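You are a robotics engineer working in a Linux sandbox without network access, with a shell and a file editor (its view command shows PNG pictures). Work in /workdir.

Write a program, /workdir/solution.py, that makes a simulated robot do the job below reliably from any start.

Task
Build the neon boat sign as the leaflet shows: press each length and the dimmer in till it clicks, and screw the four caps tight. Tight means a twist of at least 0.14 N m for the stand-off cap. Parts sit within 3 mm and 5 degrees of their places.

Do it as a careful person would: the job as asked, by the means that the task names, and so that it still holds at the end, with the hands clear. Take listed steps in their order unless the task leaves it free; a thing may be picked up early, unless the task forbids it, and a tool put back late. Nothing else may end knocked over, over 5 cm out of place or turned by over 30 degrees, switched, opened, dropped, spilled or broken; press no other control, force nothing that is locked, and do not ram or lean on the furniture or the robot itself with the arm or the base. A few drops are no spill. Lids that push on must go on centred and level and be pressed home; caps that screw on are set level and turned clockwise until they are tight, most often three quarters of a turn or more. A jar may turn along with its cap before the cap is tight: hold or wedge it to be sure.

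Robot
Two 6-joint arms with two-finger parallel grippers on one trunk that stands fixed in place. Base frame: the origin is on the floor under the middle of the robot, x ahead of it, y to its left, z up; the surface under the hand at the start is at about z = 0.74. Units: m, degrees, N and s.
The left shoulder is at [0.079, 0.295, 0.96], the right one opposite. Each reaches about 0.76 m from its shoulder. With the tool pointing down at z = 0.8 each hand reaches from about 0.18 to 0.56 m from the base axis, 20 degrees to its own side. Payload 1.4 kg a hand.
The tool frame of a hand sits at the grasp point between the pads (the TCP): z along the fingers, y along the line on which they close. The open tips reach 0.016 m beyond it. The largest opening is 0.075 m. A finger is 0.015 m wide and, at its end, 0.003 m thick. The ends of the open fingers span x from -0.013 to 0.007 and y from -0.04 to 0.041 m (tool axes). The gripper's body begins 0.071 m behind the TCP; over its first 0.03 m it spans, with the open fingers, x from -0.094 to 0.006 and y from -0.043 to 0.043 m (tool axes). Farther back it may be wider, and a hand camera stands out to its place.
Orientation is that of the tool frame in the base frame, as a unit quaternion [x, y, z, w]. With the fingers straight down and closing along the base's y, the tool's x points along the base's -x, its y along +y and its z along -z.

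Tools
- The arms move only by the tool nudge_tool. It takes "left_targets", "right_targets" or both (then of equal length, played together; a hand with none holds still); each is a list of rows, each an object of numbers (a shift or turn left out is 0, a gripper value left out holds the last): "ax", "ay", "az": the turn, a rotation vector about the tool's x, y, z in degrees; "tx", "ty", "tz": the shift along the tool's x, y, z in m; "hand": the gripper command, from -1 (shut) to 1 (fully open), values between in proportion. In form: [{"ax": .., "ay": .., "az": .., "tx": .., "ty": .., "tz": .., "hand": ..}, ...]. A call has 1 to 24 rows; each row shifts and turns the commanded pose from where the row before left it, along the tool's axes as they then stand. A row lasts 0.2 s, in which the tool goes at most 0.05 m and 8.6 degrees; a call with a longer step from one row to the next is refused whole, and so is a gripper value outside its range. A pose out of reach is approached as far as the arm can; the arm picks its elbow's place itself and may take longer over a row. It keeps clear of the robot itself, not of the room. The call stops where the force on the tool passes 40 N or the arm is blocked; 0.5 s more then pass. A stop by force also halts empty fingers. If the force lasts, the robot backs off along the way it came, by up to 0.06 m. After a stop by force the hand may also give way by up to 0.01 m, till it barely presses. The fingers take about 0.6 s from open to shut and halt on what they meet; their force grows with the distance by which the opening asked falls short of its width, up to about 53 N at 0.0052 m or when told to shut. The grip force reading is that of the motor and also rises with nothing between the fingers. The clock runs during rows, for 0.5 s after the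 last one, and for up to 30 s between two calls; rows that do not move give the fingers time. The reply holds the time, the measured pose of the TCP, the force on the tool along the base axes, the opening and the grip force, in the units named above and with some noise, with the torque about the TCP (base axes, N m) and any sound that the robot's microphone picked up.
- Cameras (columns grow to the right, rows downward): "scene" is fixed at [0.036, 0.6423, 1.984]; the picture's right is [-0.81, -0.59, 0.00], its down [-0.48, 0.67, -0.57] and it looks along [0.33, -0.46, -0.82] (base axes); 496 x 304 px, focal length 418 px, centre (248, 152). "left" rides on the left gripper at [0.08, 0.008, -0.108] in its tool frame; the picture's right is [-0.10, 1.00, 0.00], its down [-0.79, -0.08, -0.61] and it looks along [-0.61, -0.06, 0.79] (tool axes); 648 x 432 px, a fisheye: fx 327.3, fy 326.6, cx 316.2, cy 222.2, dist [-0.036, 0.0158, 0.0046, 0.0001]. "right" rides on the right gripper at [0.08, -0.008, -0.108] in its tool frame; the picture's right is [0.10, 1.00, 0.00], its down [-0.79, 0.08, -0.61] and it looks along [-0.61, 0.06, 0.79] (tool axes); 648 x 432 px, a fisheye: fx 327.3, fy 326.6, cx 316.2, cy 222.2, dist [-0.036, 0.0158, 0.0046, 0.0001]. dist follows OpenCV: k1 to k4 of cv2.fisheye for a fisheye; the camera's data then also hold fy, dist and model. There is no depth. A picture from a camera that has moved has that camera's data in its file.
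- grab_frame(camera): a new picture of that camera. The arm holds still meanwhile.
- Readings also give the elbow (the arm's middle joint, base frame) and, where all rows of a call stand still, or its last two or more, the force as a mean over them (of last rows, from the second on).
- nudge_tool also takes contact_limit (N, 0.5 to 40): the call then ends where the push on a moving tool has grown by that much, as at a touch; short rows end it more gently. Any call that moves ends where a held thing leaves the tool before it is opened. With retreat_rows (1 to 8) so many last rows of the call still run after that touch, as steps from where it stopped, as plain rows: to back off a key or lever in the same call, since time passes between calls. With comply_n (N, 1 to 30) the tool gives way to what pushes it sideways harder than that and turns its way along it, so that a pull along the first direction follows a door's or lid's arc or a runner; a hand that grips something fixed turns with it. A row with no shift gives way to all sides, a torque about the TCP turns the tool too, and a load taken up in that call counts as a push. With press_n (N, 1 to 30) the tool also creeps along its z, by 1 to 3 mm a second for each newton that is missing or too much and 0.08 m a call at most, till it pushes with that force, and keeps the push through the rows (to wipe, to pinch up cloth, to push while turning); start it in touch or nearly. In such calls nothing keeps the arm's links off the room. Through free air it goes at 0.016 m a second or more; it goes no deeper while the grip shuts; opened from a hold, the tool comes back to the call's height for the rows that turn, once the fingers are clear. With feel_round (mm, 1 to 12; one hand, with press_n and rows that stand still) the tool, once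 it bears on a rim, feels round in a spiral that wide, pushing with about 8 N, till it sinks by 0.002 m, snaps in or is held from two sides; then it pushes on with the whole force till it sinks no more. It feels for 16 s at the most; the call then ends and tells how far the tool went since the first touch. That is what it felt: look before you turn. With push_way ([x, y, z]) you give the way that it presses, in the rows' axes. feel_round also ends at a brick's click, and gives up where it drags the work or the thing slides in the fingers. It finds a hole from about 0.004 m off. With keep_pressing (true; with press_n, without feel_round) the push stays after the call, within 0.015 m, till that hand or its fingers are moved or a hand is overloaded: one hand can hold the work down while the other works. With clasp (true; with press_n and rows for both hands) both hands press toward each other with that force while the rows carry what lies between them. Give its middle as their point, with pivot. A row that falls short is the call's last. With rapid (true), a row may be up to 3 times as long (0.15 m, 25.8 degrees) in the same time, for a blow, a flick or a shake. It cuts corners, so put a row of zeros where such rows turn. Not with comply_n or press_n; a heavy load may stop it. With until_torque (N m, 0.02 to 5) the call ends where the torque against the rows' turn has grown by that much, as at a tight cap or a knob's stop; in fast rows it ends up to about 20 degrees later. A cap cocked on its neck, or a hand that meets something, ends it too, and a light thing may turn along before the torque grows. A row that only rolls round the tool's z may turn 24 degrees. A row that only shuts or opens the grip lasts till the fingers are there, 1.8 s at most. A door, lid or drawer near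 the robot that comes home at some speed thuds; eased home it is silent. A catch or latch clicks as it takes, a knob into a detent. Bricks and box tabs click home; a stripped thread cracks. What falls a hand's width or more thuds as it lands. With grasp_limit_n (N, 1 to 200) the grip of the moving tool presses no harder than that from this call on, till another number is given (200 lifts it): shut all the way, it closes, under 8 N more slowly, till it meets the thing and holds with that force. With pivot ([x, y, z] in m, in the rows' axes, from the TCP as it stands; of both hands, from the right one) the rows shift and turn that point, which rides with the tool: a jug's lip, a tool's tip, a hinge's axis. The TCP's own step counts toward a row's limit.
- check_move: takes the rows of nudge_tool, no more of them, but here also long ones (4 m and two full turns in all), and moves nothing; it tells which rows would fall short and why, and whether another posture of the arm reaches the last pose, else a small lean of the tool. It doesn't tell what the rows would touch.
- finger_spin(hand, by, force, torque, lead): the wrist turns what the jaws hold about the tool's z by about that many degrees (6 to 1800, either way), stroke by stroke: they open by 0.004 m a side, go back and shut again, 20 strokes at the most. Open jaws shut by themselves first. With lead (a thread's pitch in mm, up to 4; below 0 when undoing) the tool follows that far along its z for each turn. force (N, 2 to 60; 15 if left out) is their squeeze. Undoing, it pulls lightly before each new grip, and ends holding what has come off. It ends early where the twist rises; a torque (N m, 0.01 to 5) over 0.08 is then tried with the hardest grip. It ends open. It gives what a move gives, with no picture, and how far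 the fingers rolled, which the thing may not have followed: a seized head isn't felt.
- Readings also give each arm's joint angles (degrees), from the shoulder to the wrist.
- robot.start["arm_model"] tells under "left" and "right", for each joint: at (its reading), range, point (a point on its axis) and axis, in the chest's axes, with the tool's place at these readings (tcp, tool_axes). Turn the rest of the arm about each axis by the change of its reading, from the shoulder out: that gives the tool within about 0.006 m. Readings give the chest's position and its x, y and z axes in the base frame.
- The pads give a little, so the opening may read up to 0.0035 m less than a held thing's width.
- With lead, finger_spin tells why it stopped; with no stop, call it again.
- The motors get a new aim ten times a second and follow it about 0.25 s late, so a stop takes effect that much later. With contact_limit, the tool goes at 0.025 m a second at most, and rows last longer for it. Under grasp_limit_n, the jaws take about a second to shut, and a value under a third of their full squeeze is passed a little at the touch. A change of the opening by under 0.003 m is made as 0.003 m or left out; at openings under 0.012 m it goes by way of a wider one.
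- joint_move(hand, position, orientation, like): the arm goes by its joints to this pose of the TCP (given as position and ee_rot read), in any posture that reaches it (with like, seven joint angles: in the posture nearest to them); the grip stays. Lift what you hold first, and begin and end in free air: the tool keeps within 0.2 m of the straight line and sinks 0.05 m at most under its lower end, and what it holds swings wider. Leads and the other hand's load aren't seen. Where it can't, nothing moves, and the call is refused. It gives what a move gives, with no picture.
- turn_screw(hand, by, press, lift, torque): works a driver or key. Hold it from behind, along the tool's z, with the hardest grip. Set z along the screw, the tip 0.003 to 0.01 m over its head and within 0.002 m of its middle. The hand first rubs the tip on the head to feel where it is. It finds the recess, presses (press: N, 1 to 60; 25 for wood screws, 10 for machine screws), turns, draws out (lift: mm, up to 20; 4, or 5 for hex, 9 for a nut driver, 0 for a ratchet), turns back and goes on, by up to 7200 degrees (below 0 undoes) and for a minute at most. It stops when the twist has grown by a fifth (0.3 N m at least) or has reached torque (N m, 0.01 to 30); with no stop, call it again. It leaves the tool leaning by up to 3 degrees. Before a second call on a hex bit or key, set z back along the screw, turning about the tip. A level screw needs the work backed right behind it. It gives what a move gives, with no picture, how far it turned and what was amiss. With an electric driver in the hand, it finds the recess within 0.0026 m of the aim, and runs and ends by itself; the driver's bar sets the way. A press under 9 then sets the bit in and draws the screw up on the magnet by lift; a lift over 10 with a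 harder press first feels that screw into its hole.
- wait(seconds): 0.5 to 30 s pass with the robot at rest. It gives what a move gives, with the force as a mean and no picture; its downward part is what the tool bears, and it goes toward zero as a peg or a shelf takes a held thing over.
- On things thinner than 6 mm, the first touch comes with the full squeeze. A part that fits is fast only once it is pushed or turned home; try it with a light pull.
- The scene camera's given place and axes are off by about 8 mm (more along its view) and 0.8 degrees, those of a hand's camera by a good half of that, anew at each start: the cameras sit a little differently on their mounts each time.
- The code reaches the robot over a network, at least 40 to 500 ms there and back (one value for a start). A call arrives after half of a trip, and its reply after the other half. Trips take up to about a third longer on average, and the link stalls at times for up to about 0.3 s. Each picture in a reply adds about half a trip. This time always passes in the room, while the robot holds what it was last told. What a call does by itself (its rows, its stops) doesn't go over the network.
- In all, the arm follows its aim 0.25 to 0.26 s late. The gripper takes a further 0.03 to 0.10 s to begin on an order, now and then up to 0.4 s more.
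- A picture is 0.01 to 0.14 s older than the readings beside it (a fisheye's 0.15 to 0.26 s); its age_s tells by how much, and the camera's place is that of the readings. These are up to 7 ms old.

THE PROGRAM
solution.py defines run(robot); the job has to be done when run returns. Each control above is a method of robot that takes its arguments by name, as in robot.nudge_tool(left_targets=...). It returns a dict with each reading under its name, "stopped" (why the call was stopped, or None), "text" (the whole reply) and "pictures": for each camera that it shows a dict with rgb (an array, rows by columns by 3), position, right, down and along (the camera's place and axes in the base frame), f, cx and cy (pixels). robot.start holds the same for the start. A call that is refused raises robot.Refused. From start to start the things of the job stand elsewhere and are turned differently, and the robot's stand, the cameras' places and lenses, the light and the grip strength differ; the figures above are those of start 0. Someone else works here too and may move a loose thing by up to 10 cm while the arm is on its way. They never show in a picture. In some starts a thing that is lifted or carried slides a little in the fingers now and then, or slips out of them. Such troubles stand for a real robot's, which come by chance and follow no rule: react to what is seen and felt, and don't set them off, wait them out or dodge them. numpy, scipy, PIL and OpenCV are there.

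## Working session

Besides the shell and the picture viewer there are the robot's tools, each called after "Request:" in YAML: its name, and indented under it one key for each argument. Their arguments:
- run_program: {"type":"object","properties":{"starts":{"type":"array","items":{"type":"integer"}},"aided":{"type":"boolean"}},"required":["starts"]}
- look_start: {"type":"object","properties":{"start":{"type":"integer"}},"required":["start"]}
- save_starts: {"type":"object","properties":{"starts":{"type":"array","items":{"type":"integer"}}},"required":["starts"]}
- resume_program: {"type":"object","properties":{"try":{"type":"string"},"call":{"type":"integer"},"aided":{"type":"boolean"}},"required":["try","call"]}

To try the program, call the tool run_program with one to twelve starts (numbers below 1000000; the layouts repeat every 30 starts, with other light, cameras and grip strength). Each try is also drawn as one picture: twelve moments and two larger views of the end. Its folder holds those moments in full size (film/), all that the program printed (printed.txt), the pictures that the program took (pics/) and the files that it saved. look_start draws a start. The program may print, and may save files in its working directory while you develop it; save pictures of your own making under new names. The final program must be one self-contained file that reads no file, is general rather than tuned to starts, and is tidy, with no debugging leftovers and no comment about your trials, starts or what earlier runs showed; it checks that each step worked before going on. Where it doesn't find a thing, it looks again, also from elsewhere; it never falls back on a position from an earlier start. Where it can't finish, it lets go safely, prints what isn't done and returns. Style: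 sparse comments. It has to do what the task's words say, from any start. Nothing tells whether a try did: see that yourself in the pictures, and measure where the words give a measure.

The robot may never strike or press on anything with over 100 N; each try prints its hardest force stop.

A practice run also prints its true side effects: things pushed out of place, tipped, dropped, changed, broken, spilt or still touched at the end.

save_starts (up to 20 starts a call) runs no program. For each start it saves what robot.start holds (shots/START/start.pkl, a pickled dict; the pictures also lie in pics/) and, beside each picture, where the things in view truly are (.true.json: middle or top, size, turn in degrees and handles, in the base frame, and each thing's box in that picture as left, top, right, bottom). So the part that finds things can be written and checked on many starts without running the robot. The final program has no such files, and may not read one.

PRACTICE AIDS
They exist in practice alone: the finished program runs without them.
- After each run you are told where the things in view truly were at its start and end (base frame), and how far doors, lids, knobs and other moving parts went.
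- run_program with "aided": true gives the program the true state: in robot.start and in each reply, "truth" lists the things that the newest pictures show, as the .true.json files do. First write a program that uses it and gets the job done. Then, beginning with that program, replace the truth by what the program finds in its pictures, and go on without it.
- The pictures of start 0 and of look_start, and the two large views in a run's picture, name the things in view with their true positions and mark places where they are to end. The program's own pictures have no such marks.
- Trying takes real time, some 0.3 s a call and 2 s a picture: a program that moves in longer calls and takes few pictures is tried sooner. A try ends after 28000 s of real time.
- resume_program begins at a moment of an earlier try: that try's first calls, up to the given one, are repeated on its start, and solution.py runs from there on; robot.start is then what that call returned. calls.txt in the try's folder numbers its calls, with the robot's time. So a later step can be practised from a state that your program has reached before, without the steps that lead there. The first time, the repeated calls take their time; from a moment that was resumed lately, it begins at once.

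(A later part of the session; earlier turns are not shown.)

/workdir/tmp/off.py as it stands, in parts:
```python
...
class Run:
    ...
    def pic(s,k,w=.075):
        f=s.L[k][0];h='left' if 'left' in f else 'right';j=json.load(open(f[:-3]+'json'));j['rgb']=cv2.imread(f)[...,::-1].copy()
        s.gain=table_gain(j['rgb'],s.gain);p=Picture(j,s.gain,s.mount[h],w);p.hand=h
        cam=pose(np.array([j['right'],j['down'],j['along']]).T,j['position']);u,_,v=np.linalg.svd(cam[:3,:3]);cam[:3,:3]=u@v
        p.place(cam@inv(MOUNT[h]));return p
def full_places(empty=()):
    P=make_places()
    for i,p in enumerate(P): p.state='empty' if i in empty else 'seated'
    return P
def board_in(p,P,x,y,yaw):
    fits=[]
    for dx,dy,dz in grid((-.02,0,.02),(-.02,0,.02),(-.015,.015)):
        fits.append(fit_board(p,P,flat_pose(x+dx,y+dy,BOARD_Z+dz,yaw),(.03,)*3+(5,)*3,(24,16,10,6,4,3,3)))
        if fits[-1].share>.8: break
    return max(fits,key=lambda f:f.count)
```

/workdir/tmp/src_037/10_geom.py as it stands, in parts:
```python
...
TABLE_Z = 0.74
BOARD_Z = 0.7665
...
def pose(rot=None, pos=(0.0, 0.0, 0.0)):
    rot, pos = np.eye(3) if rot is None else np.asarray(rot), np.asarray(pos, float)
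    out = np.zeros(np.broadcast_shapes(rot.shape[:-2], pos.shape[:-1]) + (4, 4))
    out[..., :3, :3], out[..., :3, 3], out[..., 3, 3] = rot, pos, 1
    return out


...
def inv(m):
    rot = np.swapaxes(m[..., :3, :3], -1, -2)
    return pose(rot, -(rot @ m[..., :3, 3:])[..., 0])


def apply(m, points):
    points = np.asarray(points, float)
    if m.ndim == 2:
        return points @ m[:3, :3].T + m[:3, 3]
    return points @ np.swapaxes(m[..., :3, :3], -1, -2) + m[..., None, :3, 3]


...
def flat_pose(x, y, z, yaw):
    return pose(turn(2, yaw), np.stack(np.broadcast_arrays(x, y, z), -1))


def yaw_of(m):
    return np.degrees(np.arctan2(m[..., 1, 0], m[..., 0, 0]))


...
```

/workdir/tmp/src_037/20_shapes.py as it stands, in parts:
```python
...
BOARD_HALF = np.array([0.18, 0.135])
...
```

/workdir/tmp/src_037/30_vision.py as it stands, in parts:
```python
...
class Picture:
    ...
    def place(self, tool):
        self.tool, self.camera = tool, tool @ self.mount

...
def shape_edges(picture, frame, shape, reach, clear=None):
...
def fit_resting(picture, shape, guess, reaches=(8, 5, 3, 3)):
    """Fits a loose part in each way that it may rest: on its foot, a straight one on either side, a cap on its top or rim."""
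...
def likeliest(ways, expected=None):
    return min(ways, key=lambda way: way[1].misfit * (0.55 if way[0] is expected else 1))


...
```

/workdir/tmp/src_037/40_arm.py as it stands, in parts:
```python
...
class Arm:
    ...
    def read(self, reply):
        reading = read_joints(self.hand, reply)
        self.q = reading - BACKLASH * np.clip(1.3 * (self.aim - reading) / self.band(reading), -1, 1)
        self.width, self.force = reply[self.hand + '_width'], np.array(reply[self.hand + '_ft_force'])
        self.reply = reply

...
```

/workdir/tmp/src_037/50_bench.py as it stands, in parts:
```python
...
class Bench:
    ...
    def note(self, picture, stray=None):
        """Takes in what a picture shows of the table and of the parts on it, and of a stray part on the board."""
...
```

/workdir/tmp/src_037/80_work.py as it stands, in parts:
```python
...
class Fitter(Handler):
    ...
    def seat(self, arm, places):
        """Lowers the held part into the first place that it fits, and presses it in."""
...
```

View /workdir/tmp/s118b.png

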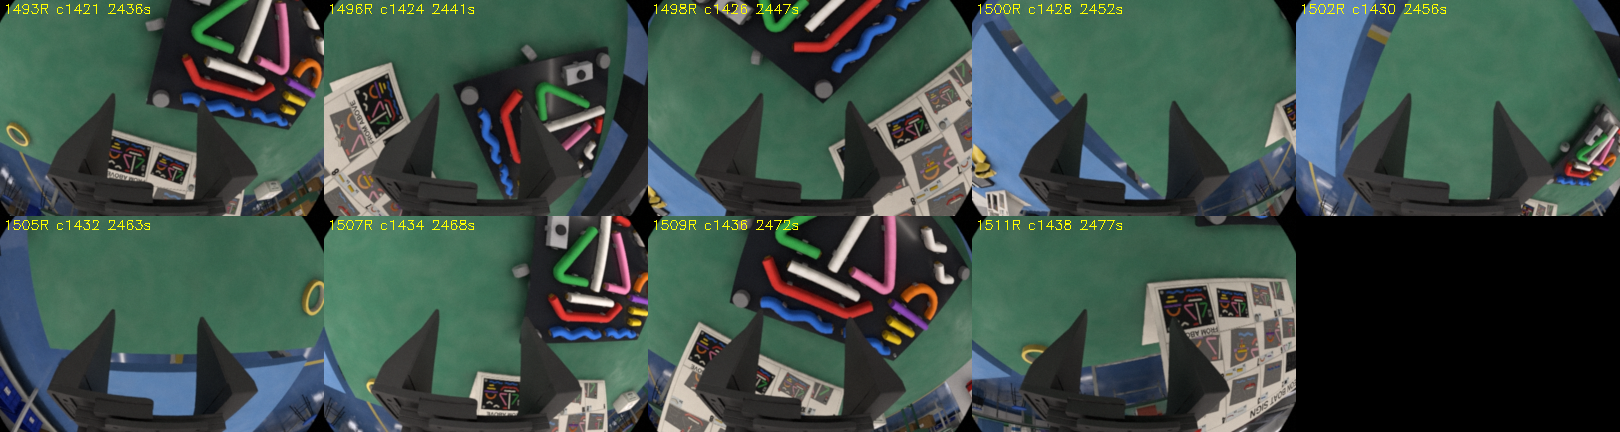

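View /workdir/tmp/s118c.png

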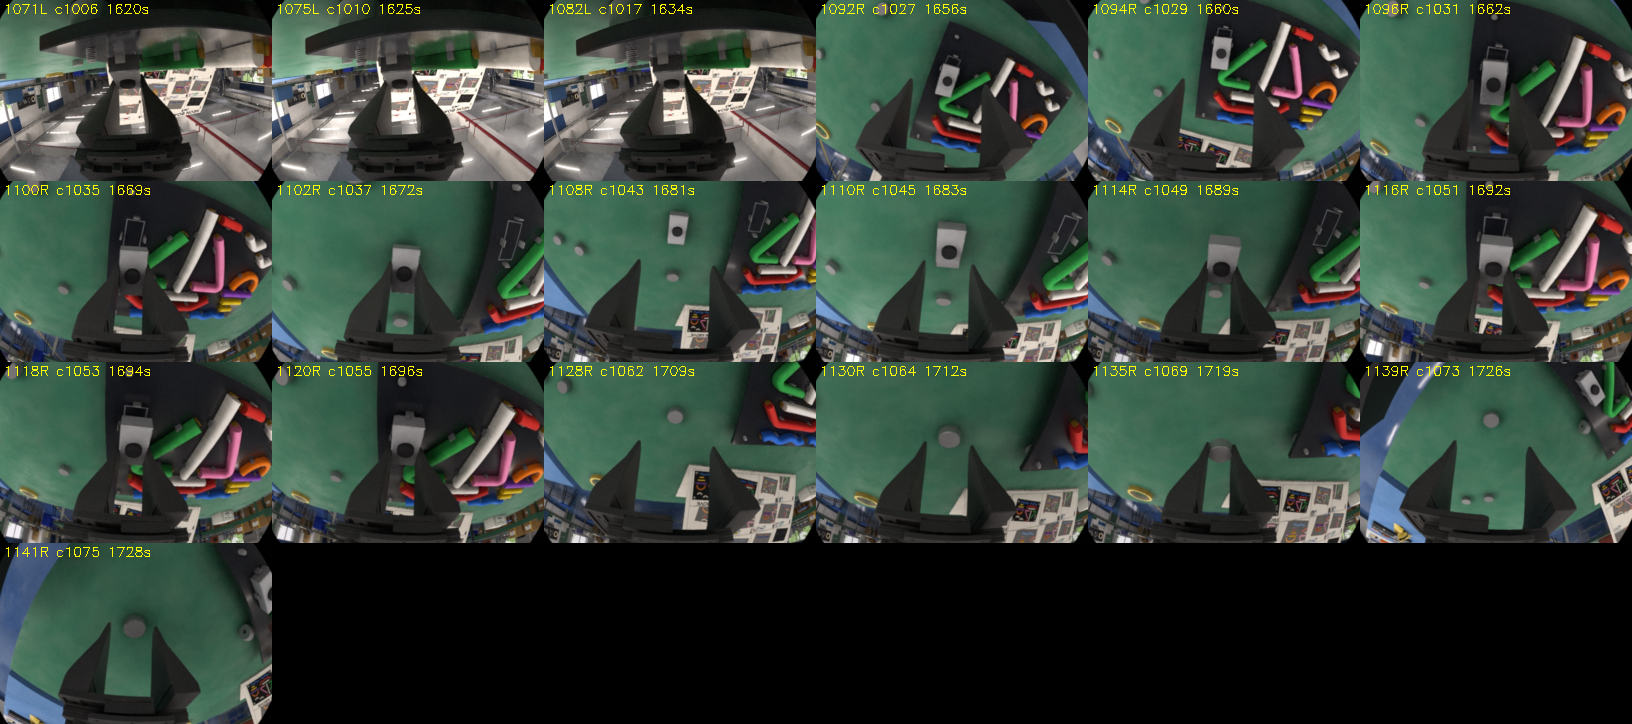

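```bash
cd /workdir && cat > tmp/t3.py <<'E'
exec(open('/workdir/tmp/off.py').read())
R=Run('runs/037_start118');P=full_places();caps=[p for p in P if p.shape.name=='cap'];cap=caps[0].shape
fix=flat_pose(.375,-.019,BOARD_Z,98.4)
print([(apply(fix,p.seat[:3,3])).round(3) for p in caps]); print('cap in board',apply(inv(fix),(.414,-.207,.752))*1000,BOARD_HALF)
pics={}
for k in [1493,1496,1498,1507,1563,1571]+[k for k in R.L if 2995<R.L[k][2]<3130 and 'right' in R.L[k][0]][:12]:
    p=R.pic(k);b=board_in(p,P,.375,-.019,98)
    if b.share<.6 or b.count<60: print(k,'no board');continue
    p.place(fix@inv(b.pose)@p.tool);pics[k]=p
pickle.dump((pics,fix),open('tmp/p118.pkl','wb'))
class C: board=fix
for k,p in pics.items():
    B=Bench(C);B.places=P;B.note(copy.copy(p),cap)
    out=[(t.shape.name,t.pose[:3,3].round(3),round(yaw_of(t.pose))) for t in B.things]
    g=flat_pose(.414,-.207,TABLE_Z,35)
    sh,f=likeliest(fit_resting(p,cap.on_rim,g))
    _,_,offset,_,found,vis,_=shape_edges(p,f.pose,sh,3)
    print(k,out,'| direct',sh.name,f.pose[:3,3].round(3),round(yaw_of(f.pose)),'share %.2f good %.2f'%(f.share,(found&(abs(offset)<1.5)).mean()),flush=True)
E
OMP_NUM_THREADS=1 timeout 250 python3 tmp/t3.py; sed -n 95,128p src/20_shapes.py
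```

```text
[array([0.465, 0.156, 0.768]), array([0.238, 0.122, 0.768]), array([ 0.512, -0.16 ,  0.768]), array([ 0.285, -0.194,  0.768])]
cap in board [-191.68   -11.118  -14.5  ] [0.18  0.135]
1724 no board
1493 [('standing cap', array([ 0.414, -0.207,  0.74 ]), 37)] | direct standing cap [ 0.414 -0.207  0.741] 37 share 0.87 good 0.71
1496 [('standing cap', array([ 0.416, -0.208,  0.74 ]), 35)] | direct standing cap [ 0.416 -0.208  0.741] 35 share 0.96 good 0.93
1498 [('standing cap', array([ 0.415, -0.206,  0.74 ]), 38)] | direct standing cap [ 0.415 -0.206  0.74 ] 38 share 0.76 good 0.76
1507 [('standing cap', array([ 0.414, -0.208,  0.74 ]), 34)] | direct standing cap [ 0.414 -0.208  0.741] 34 share 0.71 good 0.71
1563 [('standing cap', array([ 0.416, -0.208,  0.74 ]), 37)] | direct standing cap [ 0.416 -0.208  0.742] 36 share 0.96 good 0.91
1571 [] | direct standing cap [ 0.414 -0.207  0.74 ] 40 share 0.69 good 0.64
1704 [('mast', array([ 0.709, -0.238,  0.74 ]), -10)] | direct cap [ 0.417 -0.209  0.739] 35 share 0.65 good 0.54
1706 [] | direct standing cap [ 0.413 -0.206  0.741] 39 share 0.76 good 0.67
1708 [('standing cap', array([ 0.414, -0.207,  0.74 ]), 37)] | direct standing cap [ 0.414 -0.207  0.741] 37 share 0.82 good 0.73
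1710 [('standing cap', array([ 0.416, -0.208,  0.74 ]), 35)] | direct standing cap [ 0.416 -0.208  0.741] 35 share 0.98 good 0.89
1712 [] | direct standing cap [ 0.415 -0.206  0.74 ] 38 share 0.73 good 0.69
1714 [] | direct cap [ 0.415 -0.208  0.739] 35 share 0.62 good 0.65
1716 [] | direct standing cap [ 0.414 -0.208  0.741] 35 share 0.64 good 0.64
1718 [] | direct standing cap [ 0.413 -0.206  0.741] 38 share 0.67 good 0.60
1720 [('standing cap', array([ 0.414, -0.208,  0.74 ]), 34)] | direct standing cap [ 0.414 -0.208  0.741] 33 share 0.73 good 0.78
1722 [] | direct standing cap [ 0.414 -0.206  0.741] 36 share 0.69 good 0.69
1726 [] | direct cap [ 0.414 -0.207  0.74 ] 35 share 0.00 good 0.00

def make_dimmer():
    line = np.linspace((-0.025, 0, 0), (0.025, 0, 0), 13)
    section = resample(np.array([(-13, 0), (13, 0), (13, 15), (-13, 15), (-13, 0)]) * MM, 0.0041)[:-1]
    return Shape('dimmer', 'grey', sweep(line, section), line, 0.026, (0, 180))


def make_cap():
    rings = turn(2, np.arange(0, 360, 7.5)) @ (0.012, 0, 0) + np.linspace(0, 0.012, 3)[:, None, None] * UP
    cap = Shape('cap', 'steel', rings, np.zeros((1, 3)), 0.024, range(0, 360, 15))
    cap.upturned = copy.copy(cap)
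    cap.on_rim = Shape('standing cap', 'steel', apply(pose(turn(1, 90), (-0.006, 0, 0.012)), rings), cap.line, cap.width)
    cap.on_rim.upright = cap
    return cap


def make_stud():
    rim = turn(2, np.arange(0, 360, 30)) @ (MM, 0, 0)
    rings = np.array([radius * rim + z * MM * UP for radius, z in ((3.2, -2), (3.2, 2), (3.2, 5.8), (2, 7))])
    return Shape('stud', 'steel', rings, np.zeros((1, 3)), 0.0064)


def edges_of(ring):
    along = np.roll(ring, -1, 0) - ring
    return ring + along / 2, along


STUD = make_stud()
TREAD = turn(0, np.linspace(78, -78, 16)) @ (0.006, 0, 0.012) + 0.012 * UP
LID = np.array([(25, 13, 15), (-25, 13, 15), (-25, -13, 15), (25, -13, 15), (25, 13, 15)]) * MM
TOPS = {'cap': edges_of(make_cap().rings[-1]),
        'standing cap': edges_of(resample(np.r_[TREAD, TREAD * (-1, -1, 1), TREAD[:1]], 0.002)[:-1]),
        'dimmer': edges_of(resample(LID, 0.002)[:-1])}
```

View /workdir/tmp/ends37a.png

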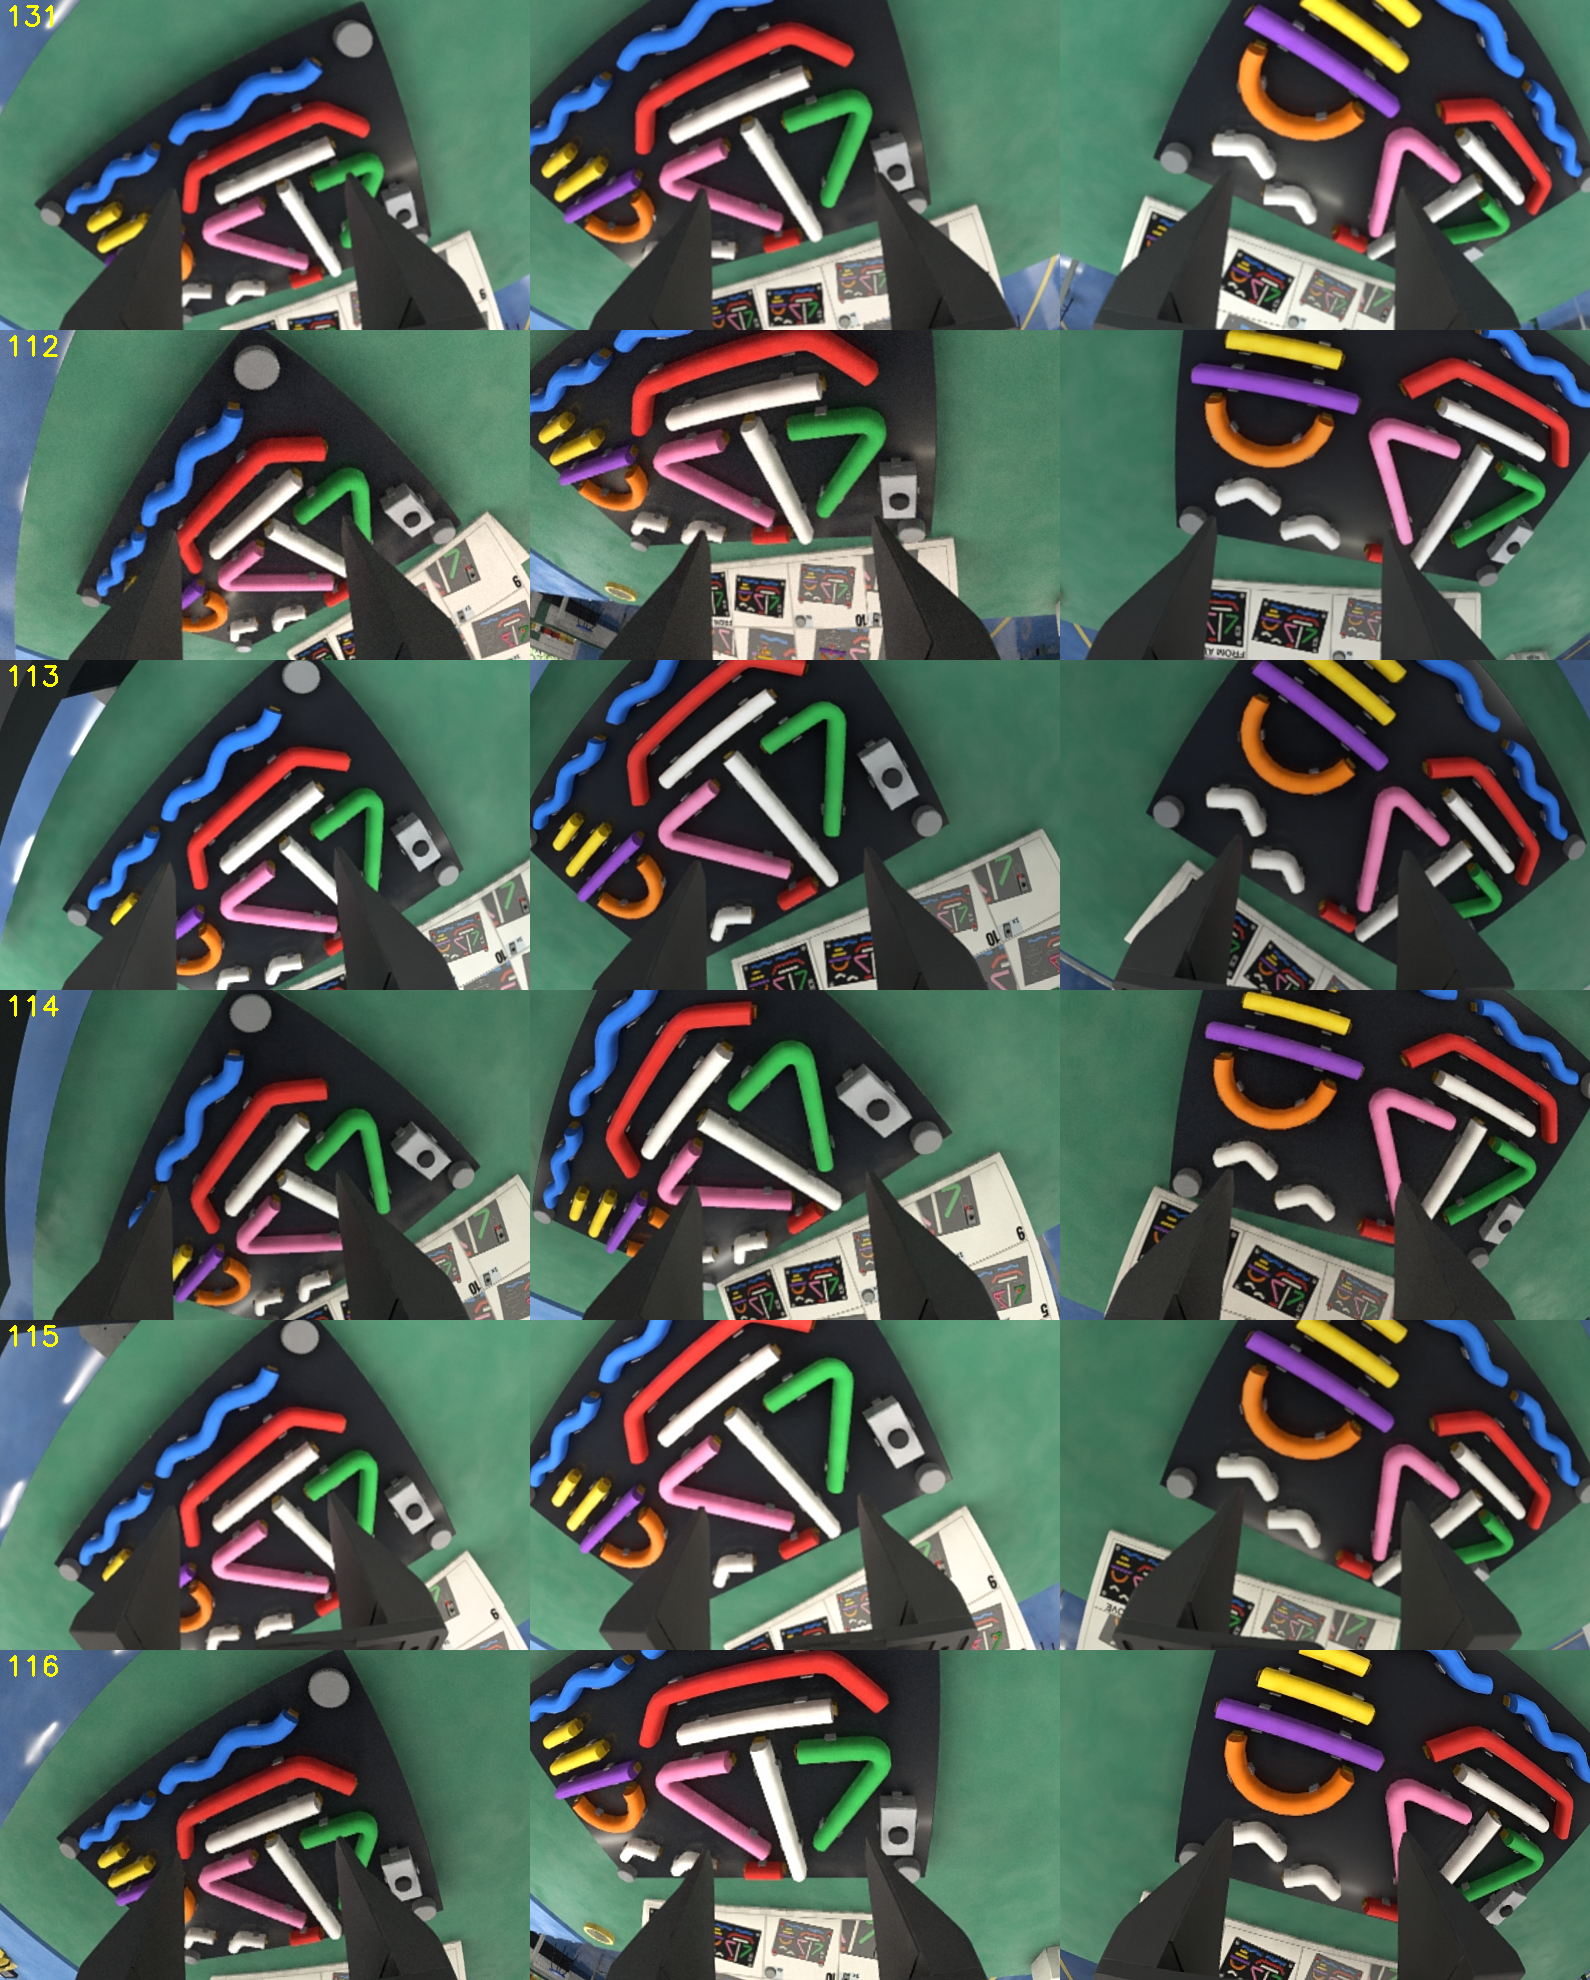

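View /workdir/tmp/ends37b.png

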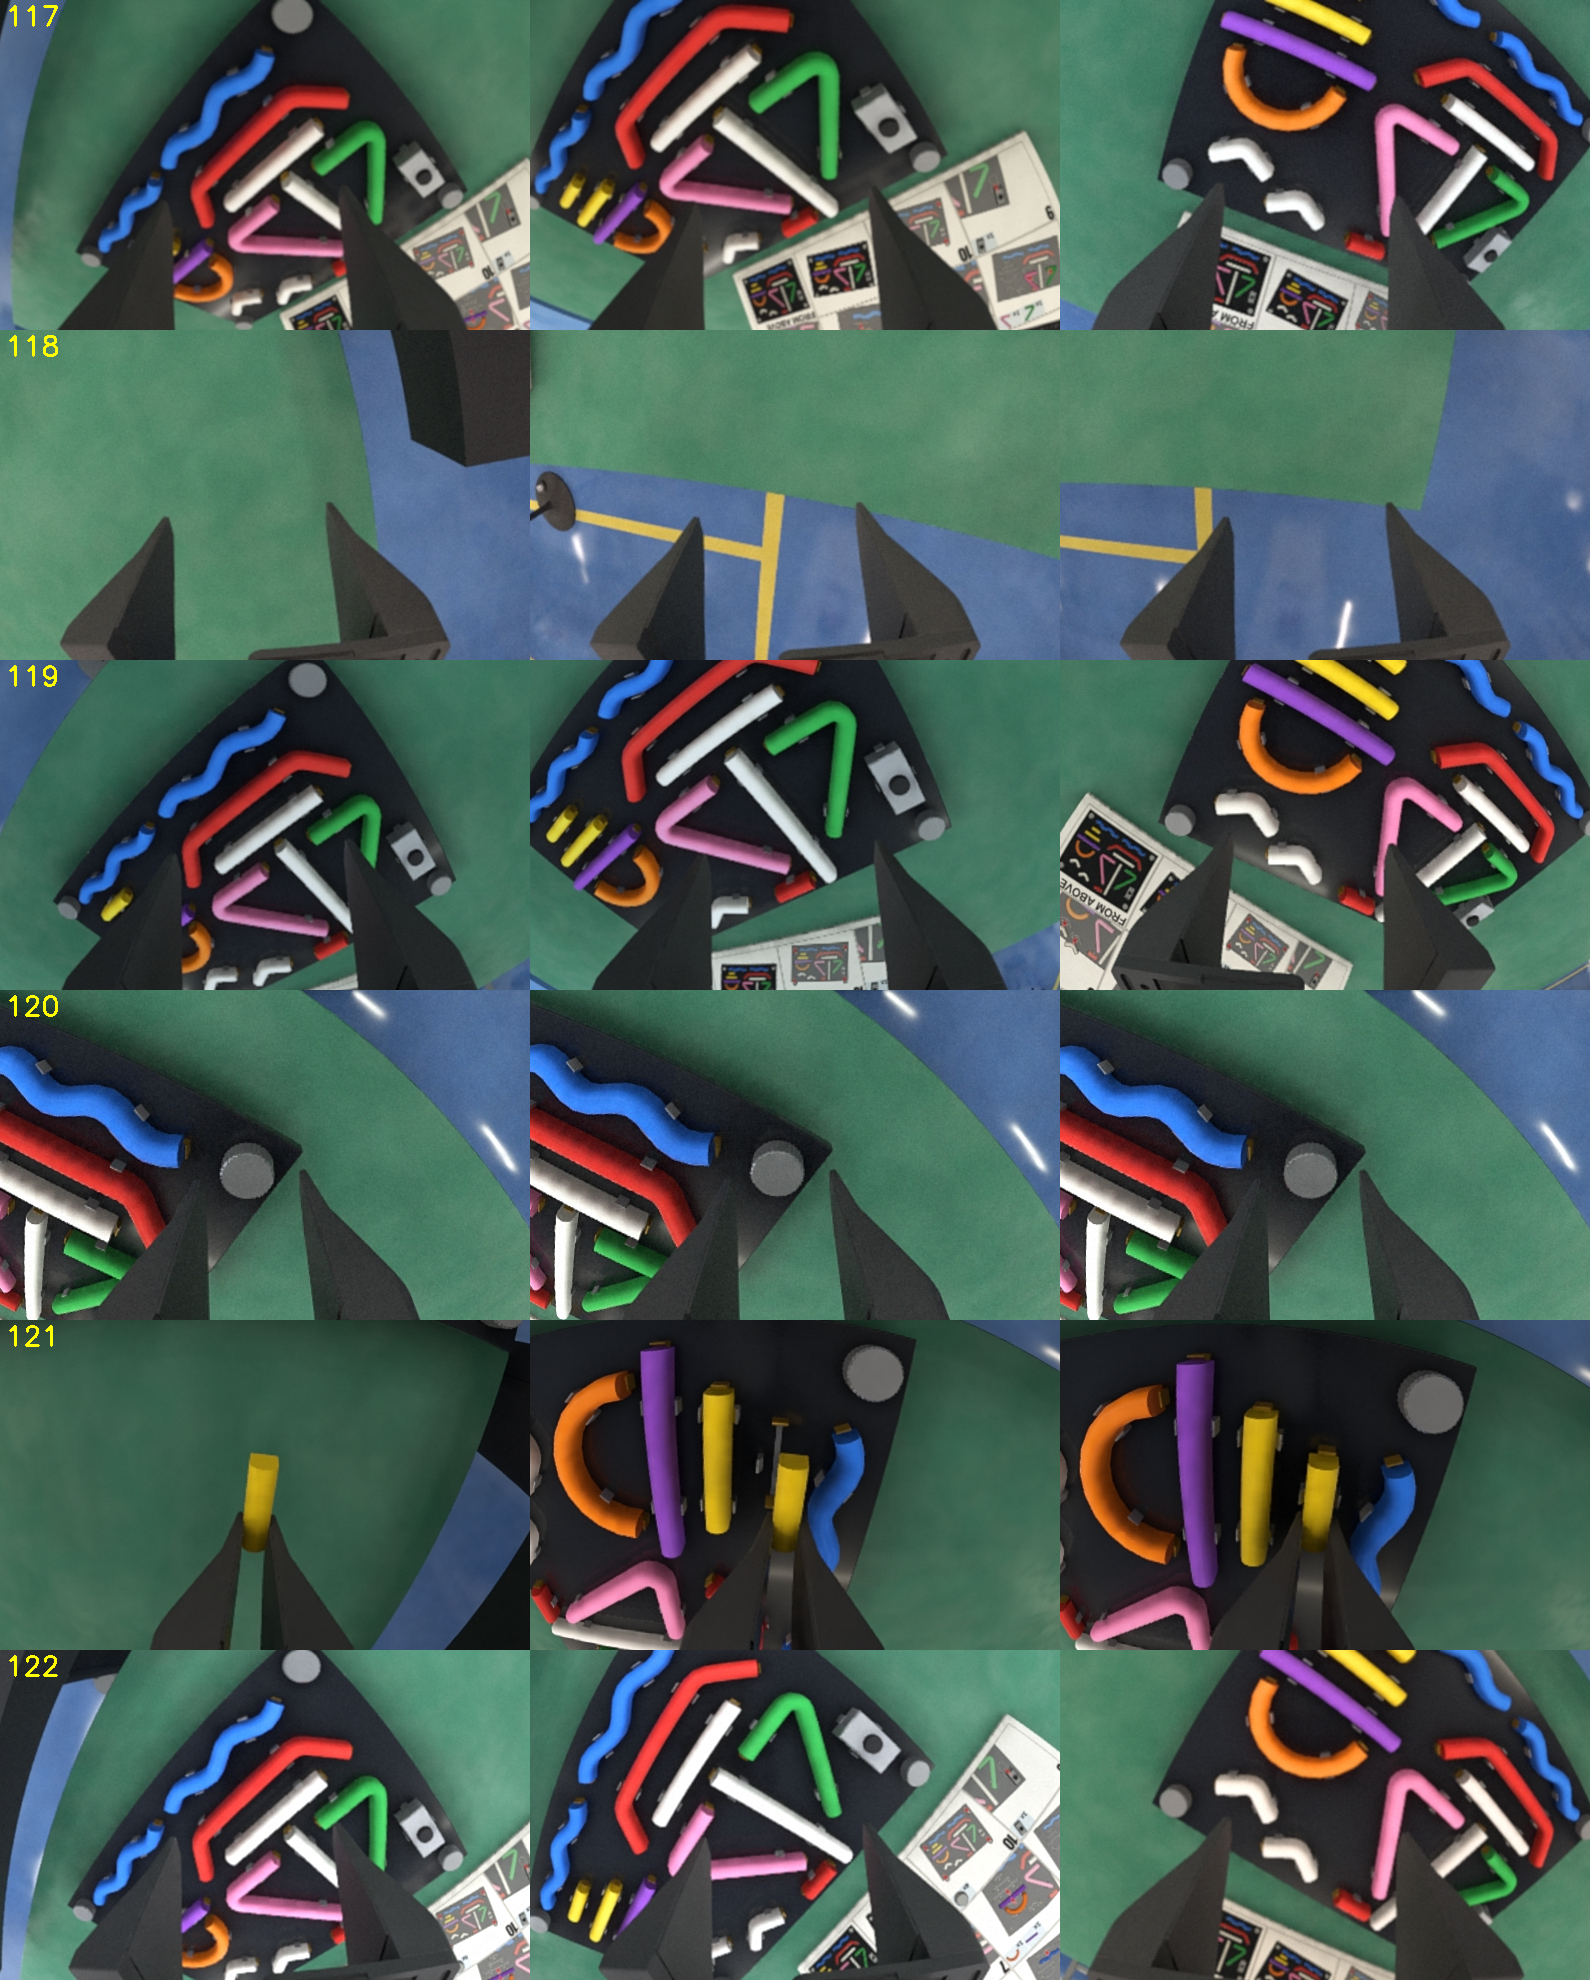

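```bash
cd /workdir && sed -n 42,82p src/20_shapes.py; grep -n "FINGER_RINGS =" -B6 -A10 src/*.py | cut -c1-190; cat tmp/ends.py; sed -n 1,40p dev/plantest.py | cut -c1-240
```

```text
class Shape:
    """A solid made of rings, resting on z = 0, with the line along which it can be gripped."""

    def __init__(self, name, colour, rings, line, width, turns=(0,)):
        self.name, self.colour, self.rings, self.line, self.width, self.turns = name, colour, rings, line, width, turns
        self.points = rings.reshape(-1, 3)
        self.height, self.radius = self.points[:, 2].max(), norm(self.points[:, :2]).max()
        self.upright, self.on_side, self.on_rim = self, None, None
        self.core, self.centre = rings[2:-2].mean(1), line.mean(0)
        self.length = 0 if line[:, 1].any() else np.ptp(line[:, 0])  # of a straight part
        along, around = np.diff(rings, axis=0), np.roll(rings, -1, 1) - rings
        faces = unit(np.cross(around[:-1] + around[1:], along + np.roll(along, -1, 1)))
        edges = [(rings[:-1] + along / 2, along, faces, np.roll(faces, 1, 1))]
        for end, sign in ((0, -1), (-1, 1)):
            lid = np.broadcast_to(sign * unit(along[end].mean(0)), faces[end].shape)
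            edges.append((rings[end] + around[end] / 2, around[end], faces[end], lid))
        self.edges = [np.concatenate([e[i].reshape(-1, 3) for e in edges]) for i in range(4)]
        self.end = np.repeat([0, 1, 2], [e[0].size // 3 for e in edges])

    def outline(self, eye):
        """Points of the silhouette seen from the eye, the outward directions there, and the end that each is on."""
        at, along, first, second = self.edges
        rim = np.sum((eye - at) * first, 1) * np.sum((eye - at) * second, 1) < 0
        at, out = at[rim], unit(np.cross(along[rim], eye - at[rim]))
        out *= np.sign(np.sum(out * (first + second)[rim], 1, keepdims=True))
        free = in_view(eye, at + 0.0015 * out, self.core, -np.inf)
        return at[free], out[free], self.end[rim][free]

    def span(self, hold):
        """How far apart it holds the pads."""
        return np.where((self.length > 0) & (abs(hold[..., 0, 1]) > 0.9), self.length, self.width)[()]

    def squashed(self, grasp, scale):
        """The shape as it looks when it gives between the pads."""
        rings = apply(grasp, apply(inv(grasp), self.rings) * (1, scale, 1))
        return Shape(self.name, self.colour, rings, self.line, self.width)


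def make_length(name, colour, path, turns=(0,)):
src/20_shapes.py-167-                                            [0.0002, -0.6121, 0.7908]]).as_matrix(), (0.0798, 0.0079, -0.1073)),
src/20_shapes.py-168-         'right': pose(Rotation.from_matrix([[0.0978, -0.787, -0.6091], [0.9952, 0.0773, 0.06],
src/20_shapes.py-169-                                             [-0.0002, -0.6121, 0.7908]]).as_matrix(), (0.0799, -0.0079, -0.1073))}
src/20_shapes.py-170-FINGER_CORNERS = np.array([
src/20_shapes.py-171-    [(5.94, 0, 16), (6.41, 2.37, 16), (6.41, 7.23, -11.49), (6.51, 23.21, -50), (-4.49, -0.82, 16), (-46.71, 1.56, -31.18)],
src/20_shapes.py-172-    [(5.25, 0, 16), (6.62, 2.87, 16), (6.34, 7.87, -11.12), (6.62, 23.69, -50), (-4.43, -0.13, 16), (-46.81, 2.18, -31.08)]]) * MM
src/20_shapes.py:173:FINGER_RINGS = np.array([[(6.4, 0, z), (6.4, thick, z), (back, thick, z), (back, 0, z)] for z, thick, back in
src/20_shapes.py-174-                         ((16, 2.7, -4.5), (-11.3, 7.6, -29), (-31, 15.6, -47), (-50, 23.5, -52), (-71, 24, -52))]) * MM
src/20_shapes.py-175-WIDE_OPEN = 0.075
src/20_shapes.py-176-
src/20_shapes.py-177-
src/20_shapes.py-178-def finger(points, side, opening):
src/20_shapes.py-179-    return (points + np.array([0, opening / 2, 0])) * np.array([1, side, 1])
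import glob,sys,re,cv2,numpy as np
run=sys.argv[1];starts=sys.argv[3:];out=[]
for s in starts:
    fs=sorted(glob.glob(f'runs/{run}_start{s}/pics/*.png'),key=lambda f:int(re.findall(r'(\d+)_\w+\.png',f)[0]))
    row=[cv2.imread(f)[:330,60:590] for f in (fs[-4],fs[-3],fs[-1])]
    im=np.hstack(row);cv2.putText(im,s,(5,25),0,.9,(0,255,255),2);out.append(im)
cv2.imwrite(sys.argv[2],np.vstack(out))
exec(open('/workdir/dev/load.py').read());exec(open('/workdir/dev/truth.py').read())
import os
class R: pass
def setup(s,seed=0):
    r=R();r.start=pickle.load(open(f'/workdir/shots/{s}/start.pkl','rb'))
    arms={h:Arm(r,h,[]) for h in SIDE};cal=Calibration(arms);th=things(s);b=[t for t in th if 'board' in t['name']][0]
    cal.board=flat_pose(*b['centre'][:2],BOARD_Z,b['yaw']);bench=Bench(cal);rng=np.random.default_rng(s+seed)
    sh={p.shape.name:p.shape for p in bench.places}
    for t in th:
        n=t['name'].replace('neon ','')
        if n not in sh: continue
        k=sh[n];yaw=t['yaw']+(90 if n in('mast','dimmer') else 0)
        if t['tilt']>45: k=k.on_side;pass
        mid=(k.points.max(0)+k.points.min(0))/2*[1,1,0]
        bench.things.append(Thing(k,flat_pose(*t['centre'][:2],TABLE_Z,yaw)@pose(None,-mid),.3))
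    c=bench.cells;near=min(apply(t.pose,t.shape.points)[:,0].min() for t in bench.things)-.015
    near=min(near,apply(cal.board,grid((-.18,.18),(-.135,.135),(0,)))[:,0].min()-.02)
    leaf=(c[...,0]>b['centre'][0]+.24)&(abs(c[...,1]-b['centre'][1]-.03)<.17)&~bench.near_things(.03)
    bench.bare=(c[...,0]>near)&(abs(c[...,1]-b['centre'][1])<.62)&~leaf;bench.open=~leaf;bench.pale=leaf
    while sum(t.shape.name=='cap' for t in bench.things)<4:
        p=np.array([rng.uniform(near+.03,.72),rng.uniform(-.65,-.1),TABLE_Z])
        if norm(p[:2]-[.06,-.3])<.69 and bench.off_board(p)>.03 and min(norm(apply(t.pose,t.shape.line)-p).min() for t in bench.things)>.04 and not(p[0]>b['centre'][0]+.2 and abs(p[1]-b['centre'][1]-.03)<.2):
            bench.things.append(Thing(sh['cap'],pose(None,p),.3))
    return bench,list(arms.values())
PRESS=os.environ.get('PRESS')
if __name__=='__main__':
  for s in map(int,sys.argv[1:]):
    bench,arms=setup(s);out=[];t0=time.time();n=0
    for place in bench.places:
        th=[t for t in bench.things if t.shape.upright is place.shape]
        th=min(th,key=lambda t:norm(t.pose[:3,3]-(bench.board@place.seat)[:3,3]));o=''
        for k in range(6):
            pl=Planner(bench,arms,th,place);m=pl.best();n+=1
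            if m is None: o+='NONE' if any(np.isfinite(c).any() for c in pl.seat_costs.values()) else 'NOSEAT';break
            h=m.arm.hand[0]
            if m.kind=='seat' and place.shape.name=='cap':
                o+='%s%.0f:%d'%(h,m.cost,7.5*len(longest_stroke(pl.relief,m.arm,bench.board@place.seat,m.hold))-7.5);break
            if m.kind=='seat':
                c,seat,short=rate_seats(bench,pl.relief,m.arm,place,m.hold[None]);lean=angle_between(seat[0,:3,2],UP)
                o+='%s%.0f'%(h,m.cost)+('s'*int(short[0]>0))+('/%.0f'%lean if lean>1 else '');break
```

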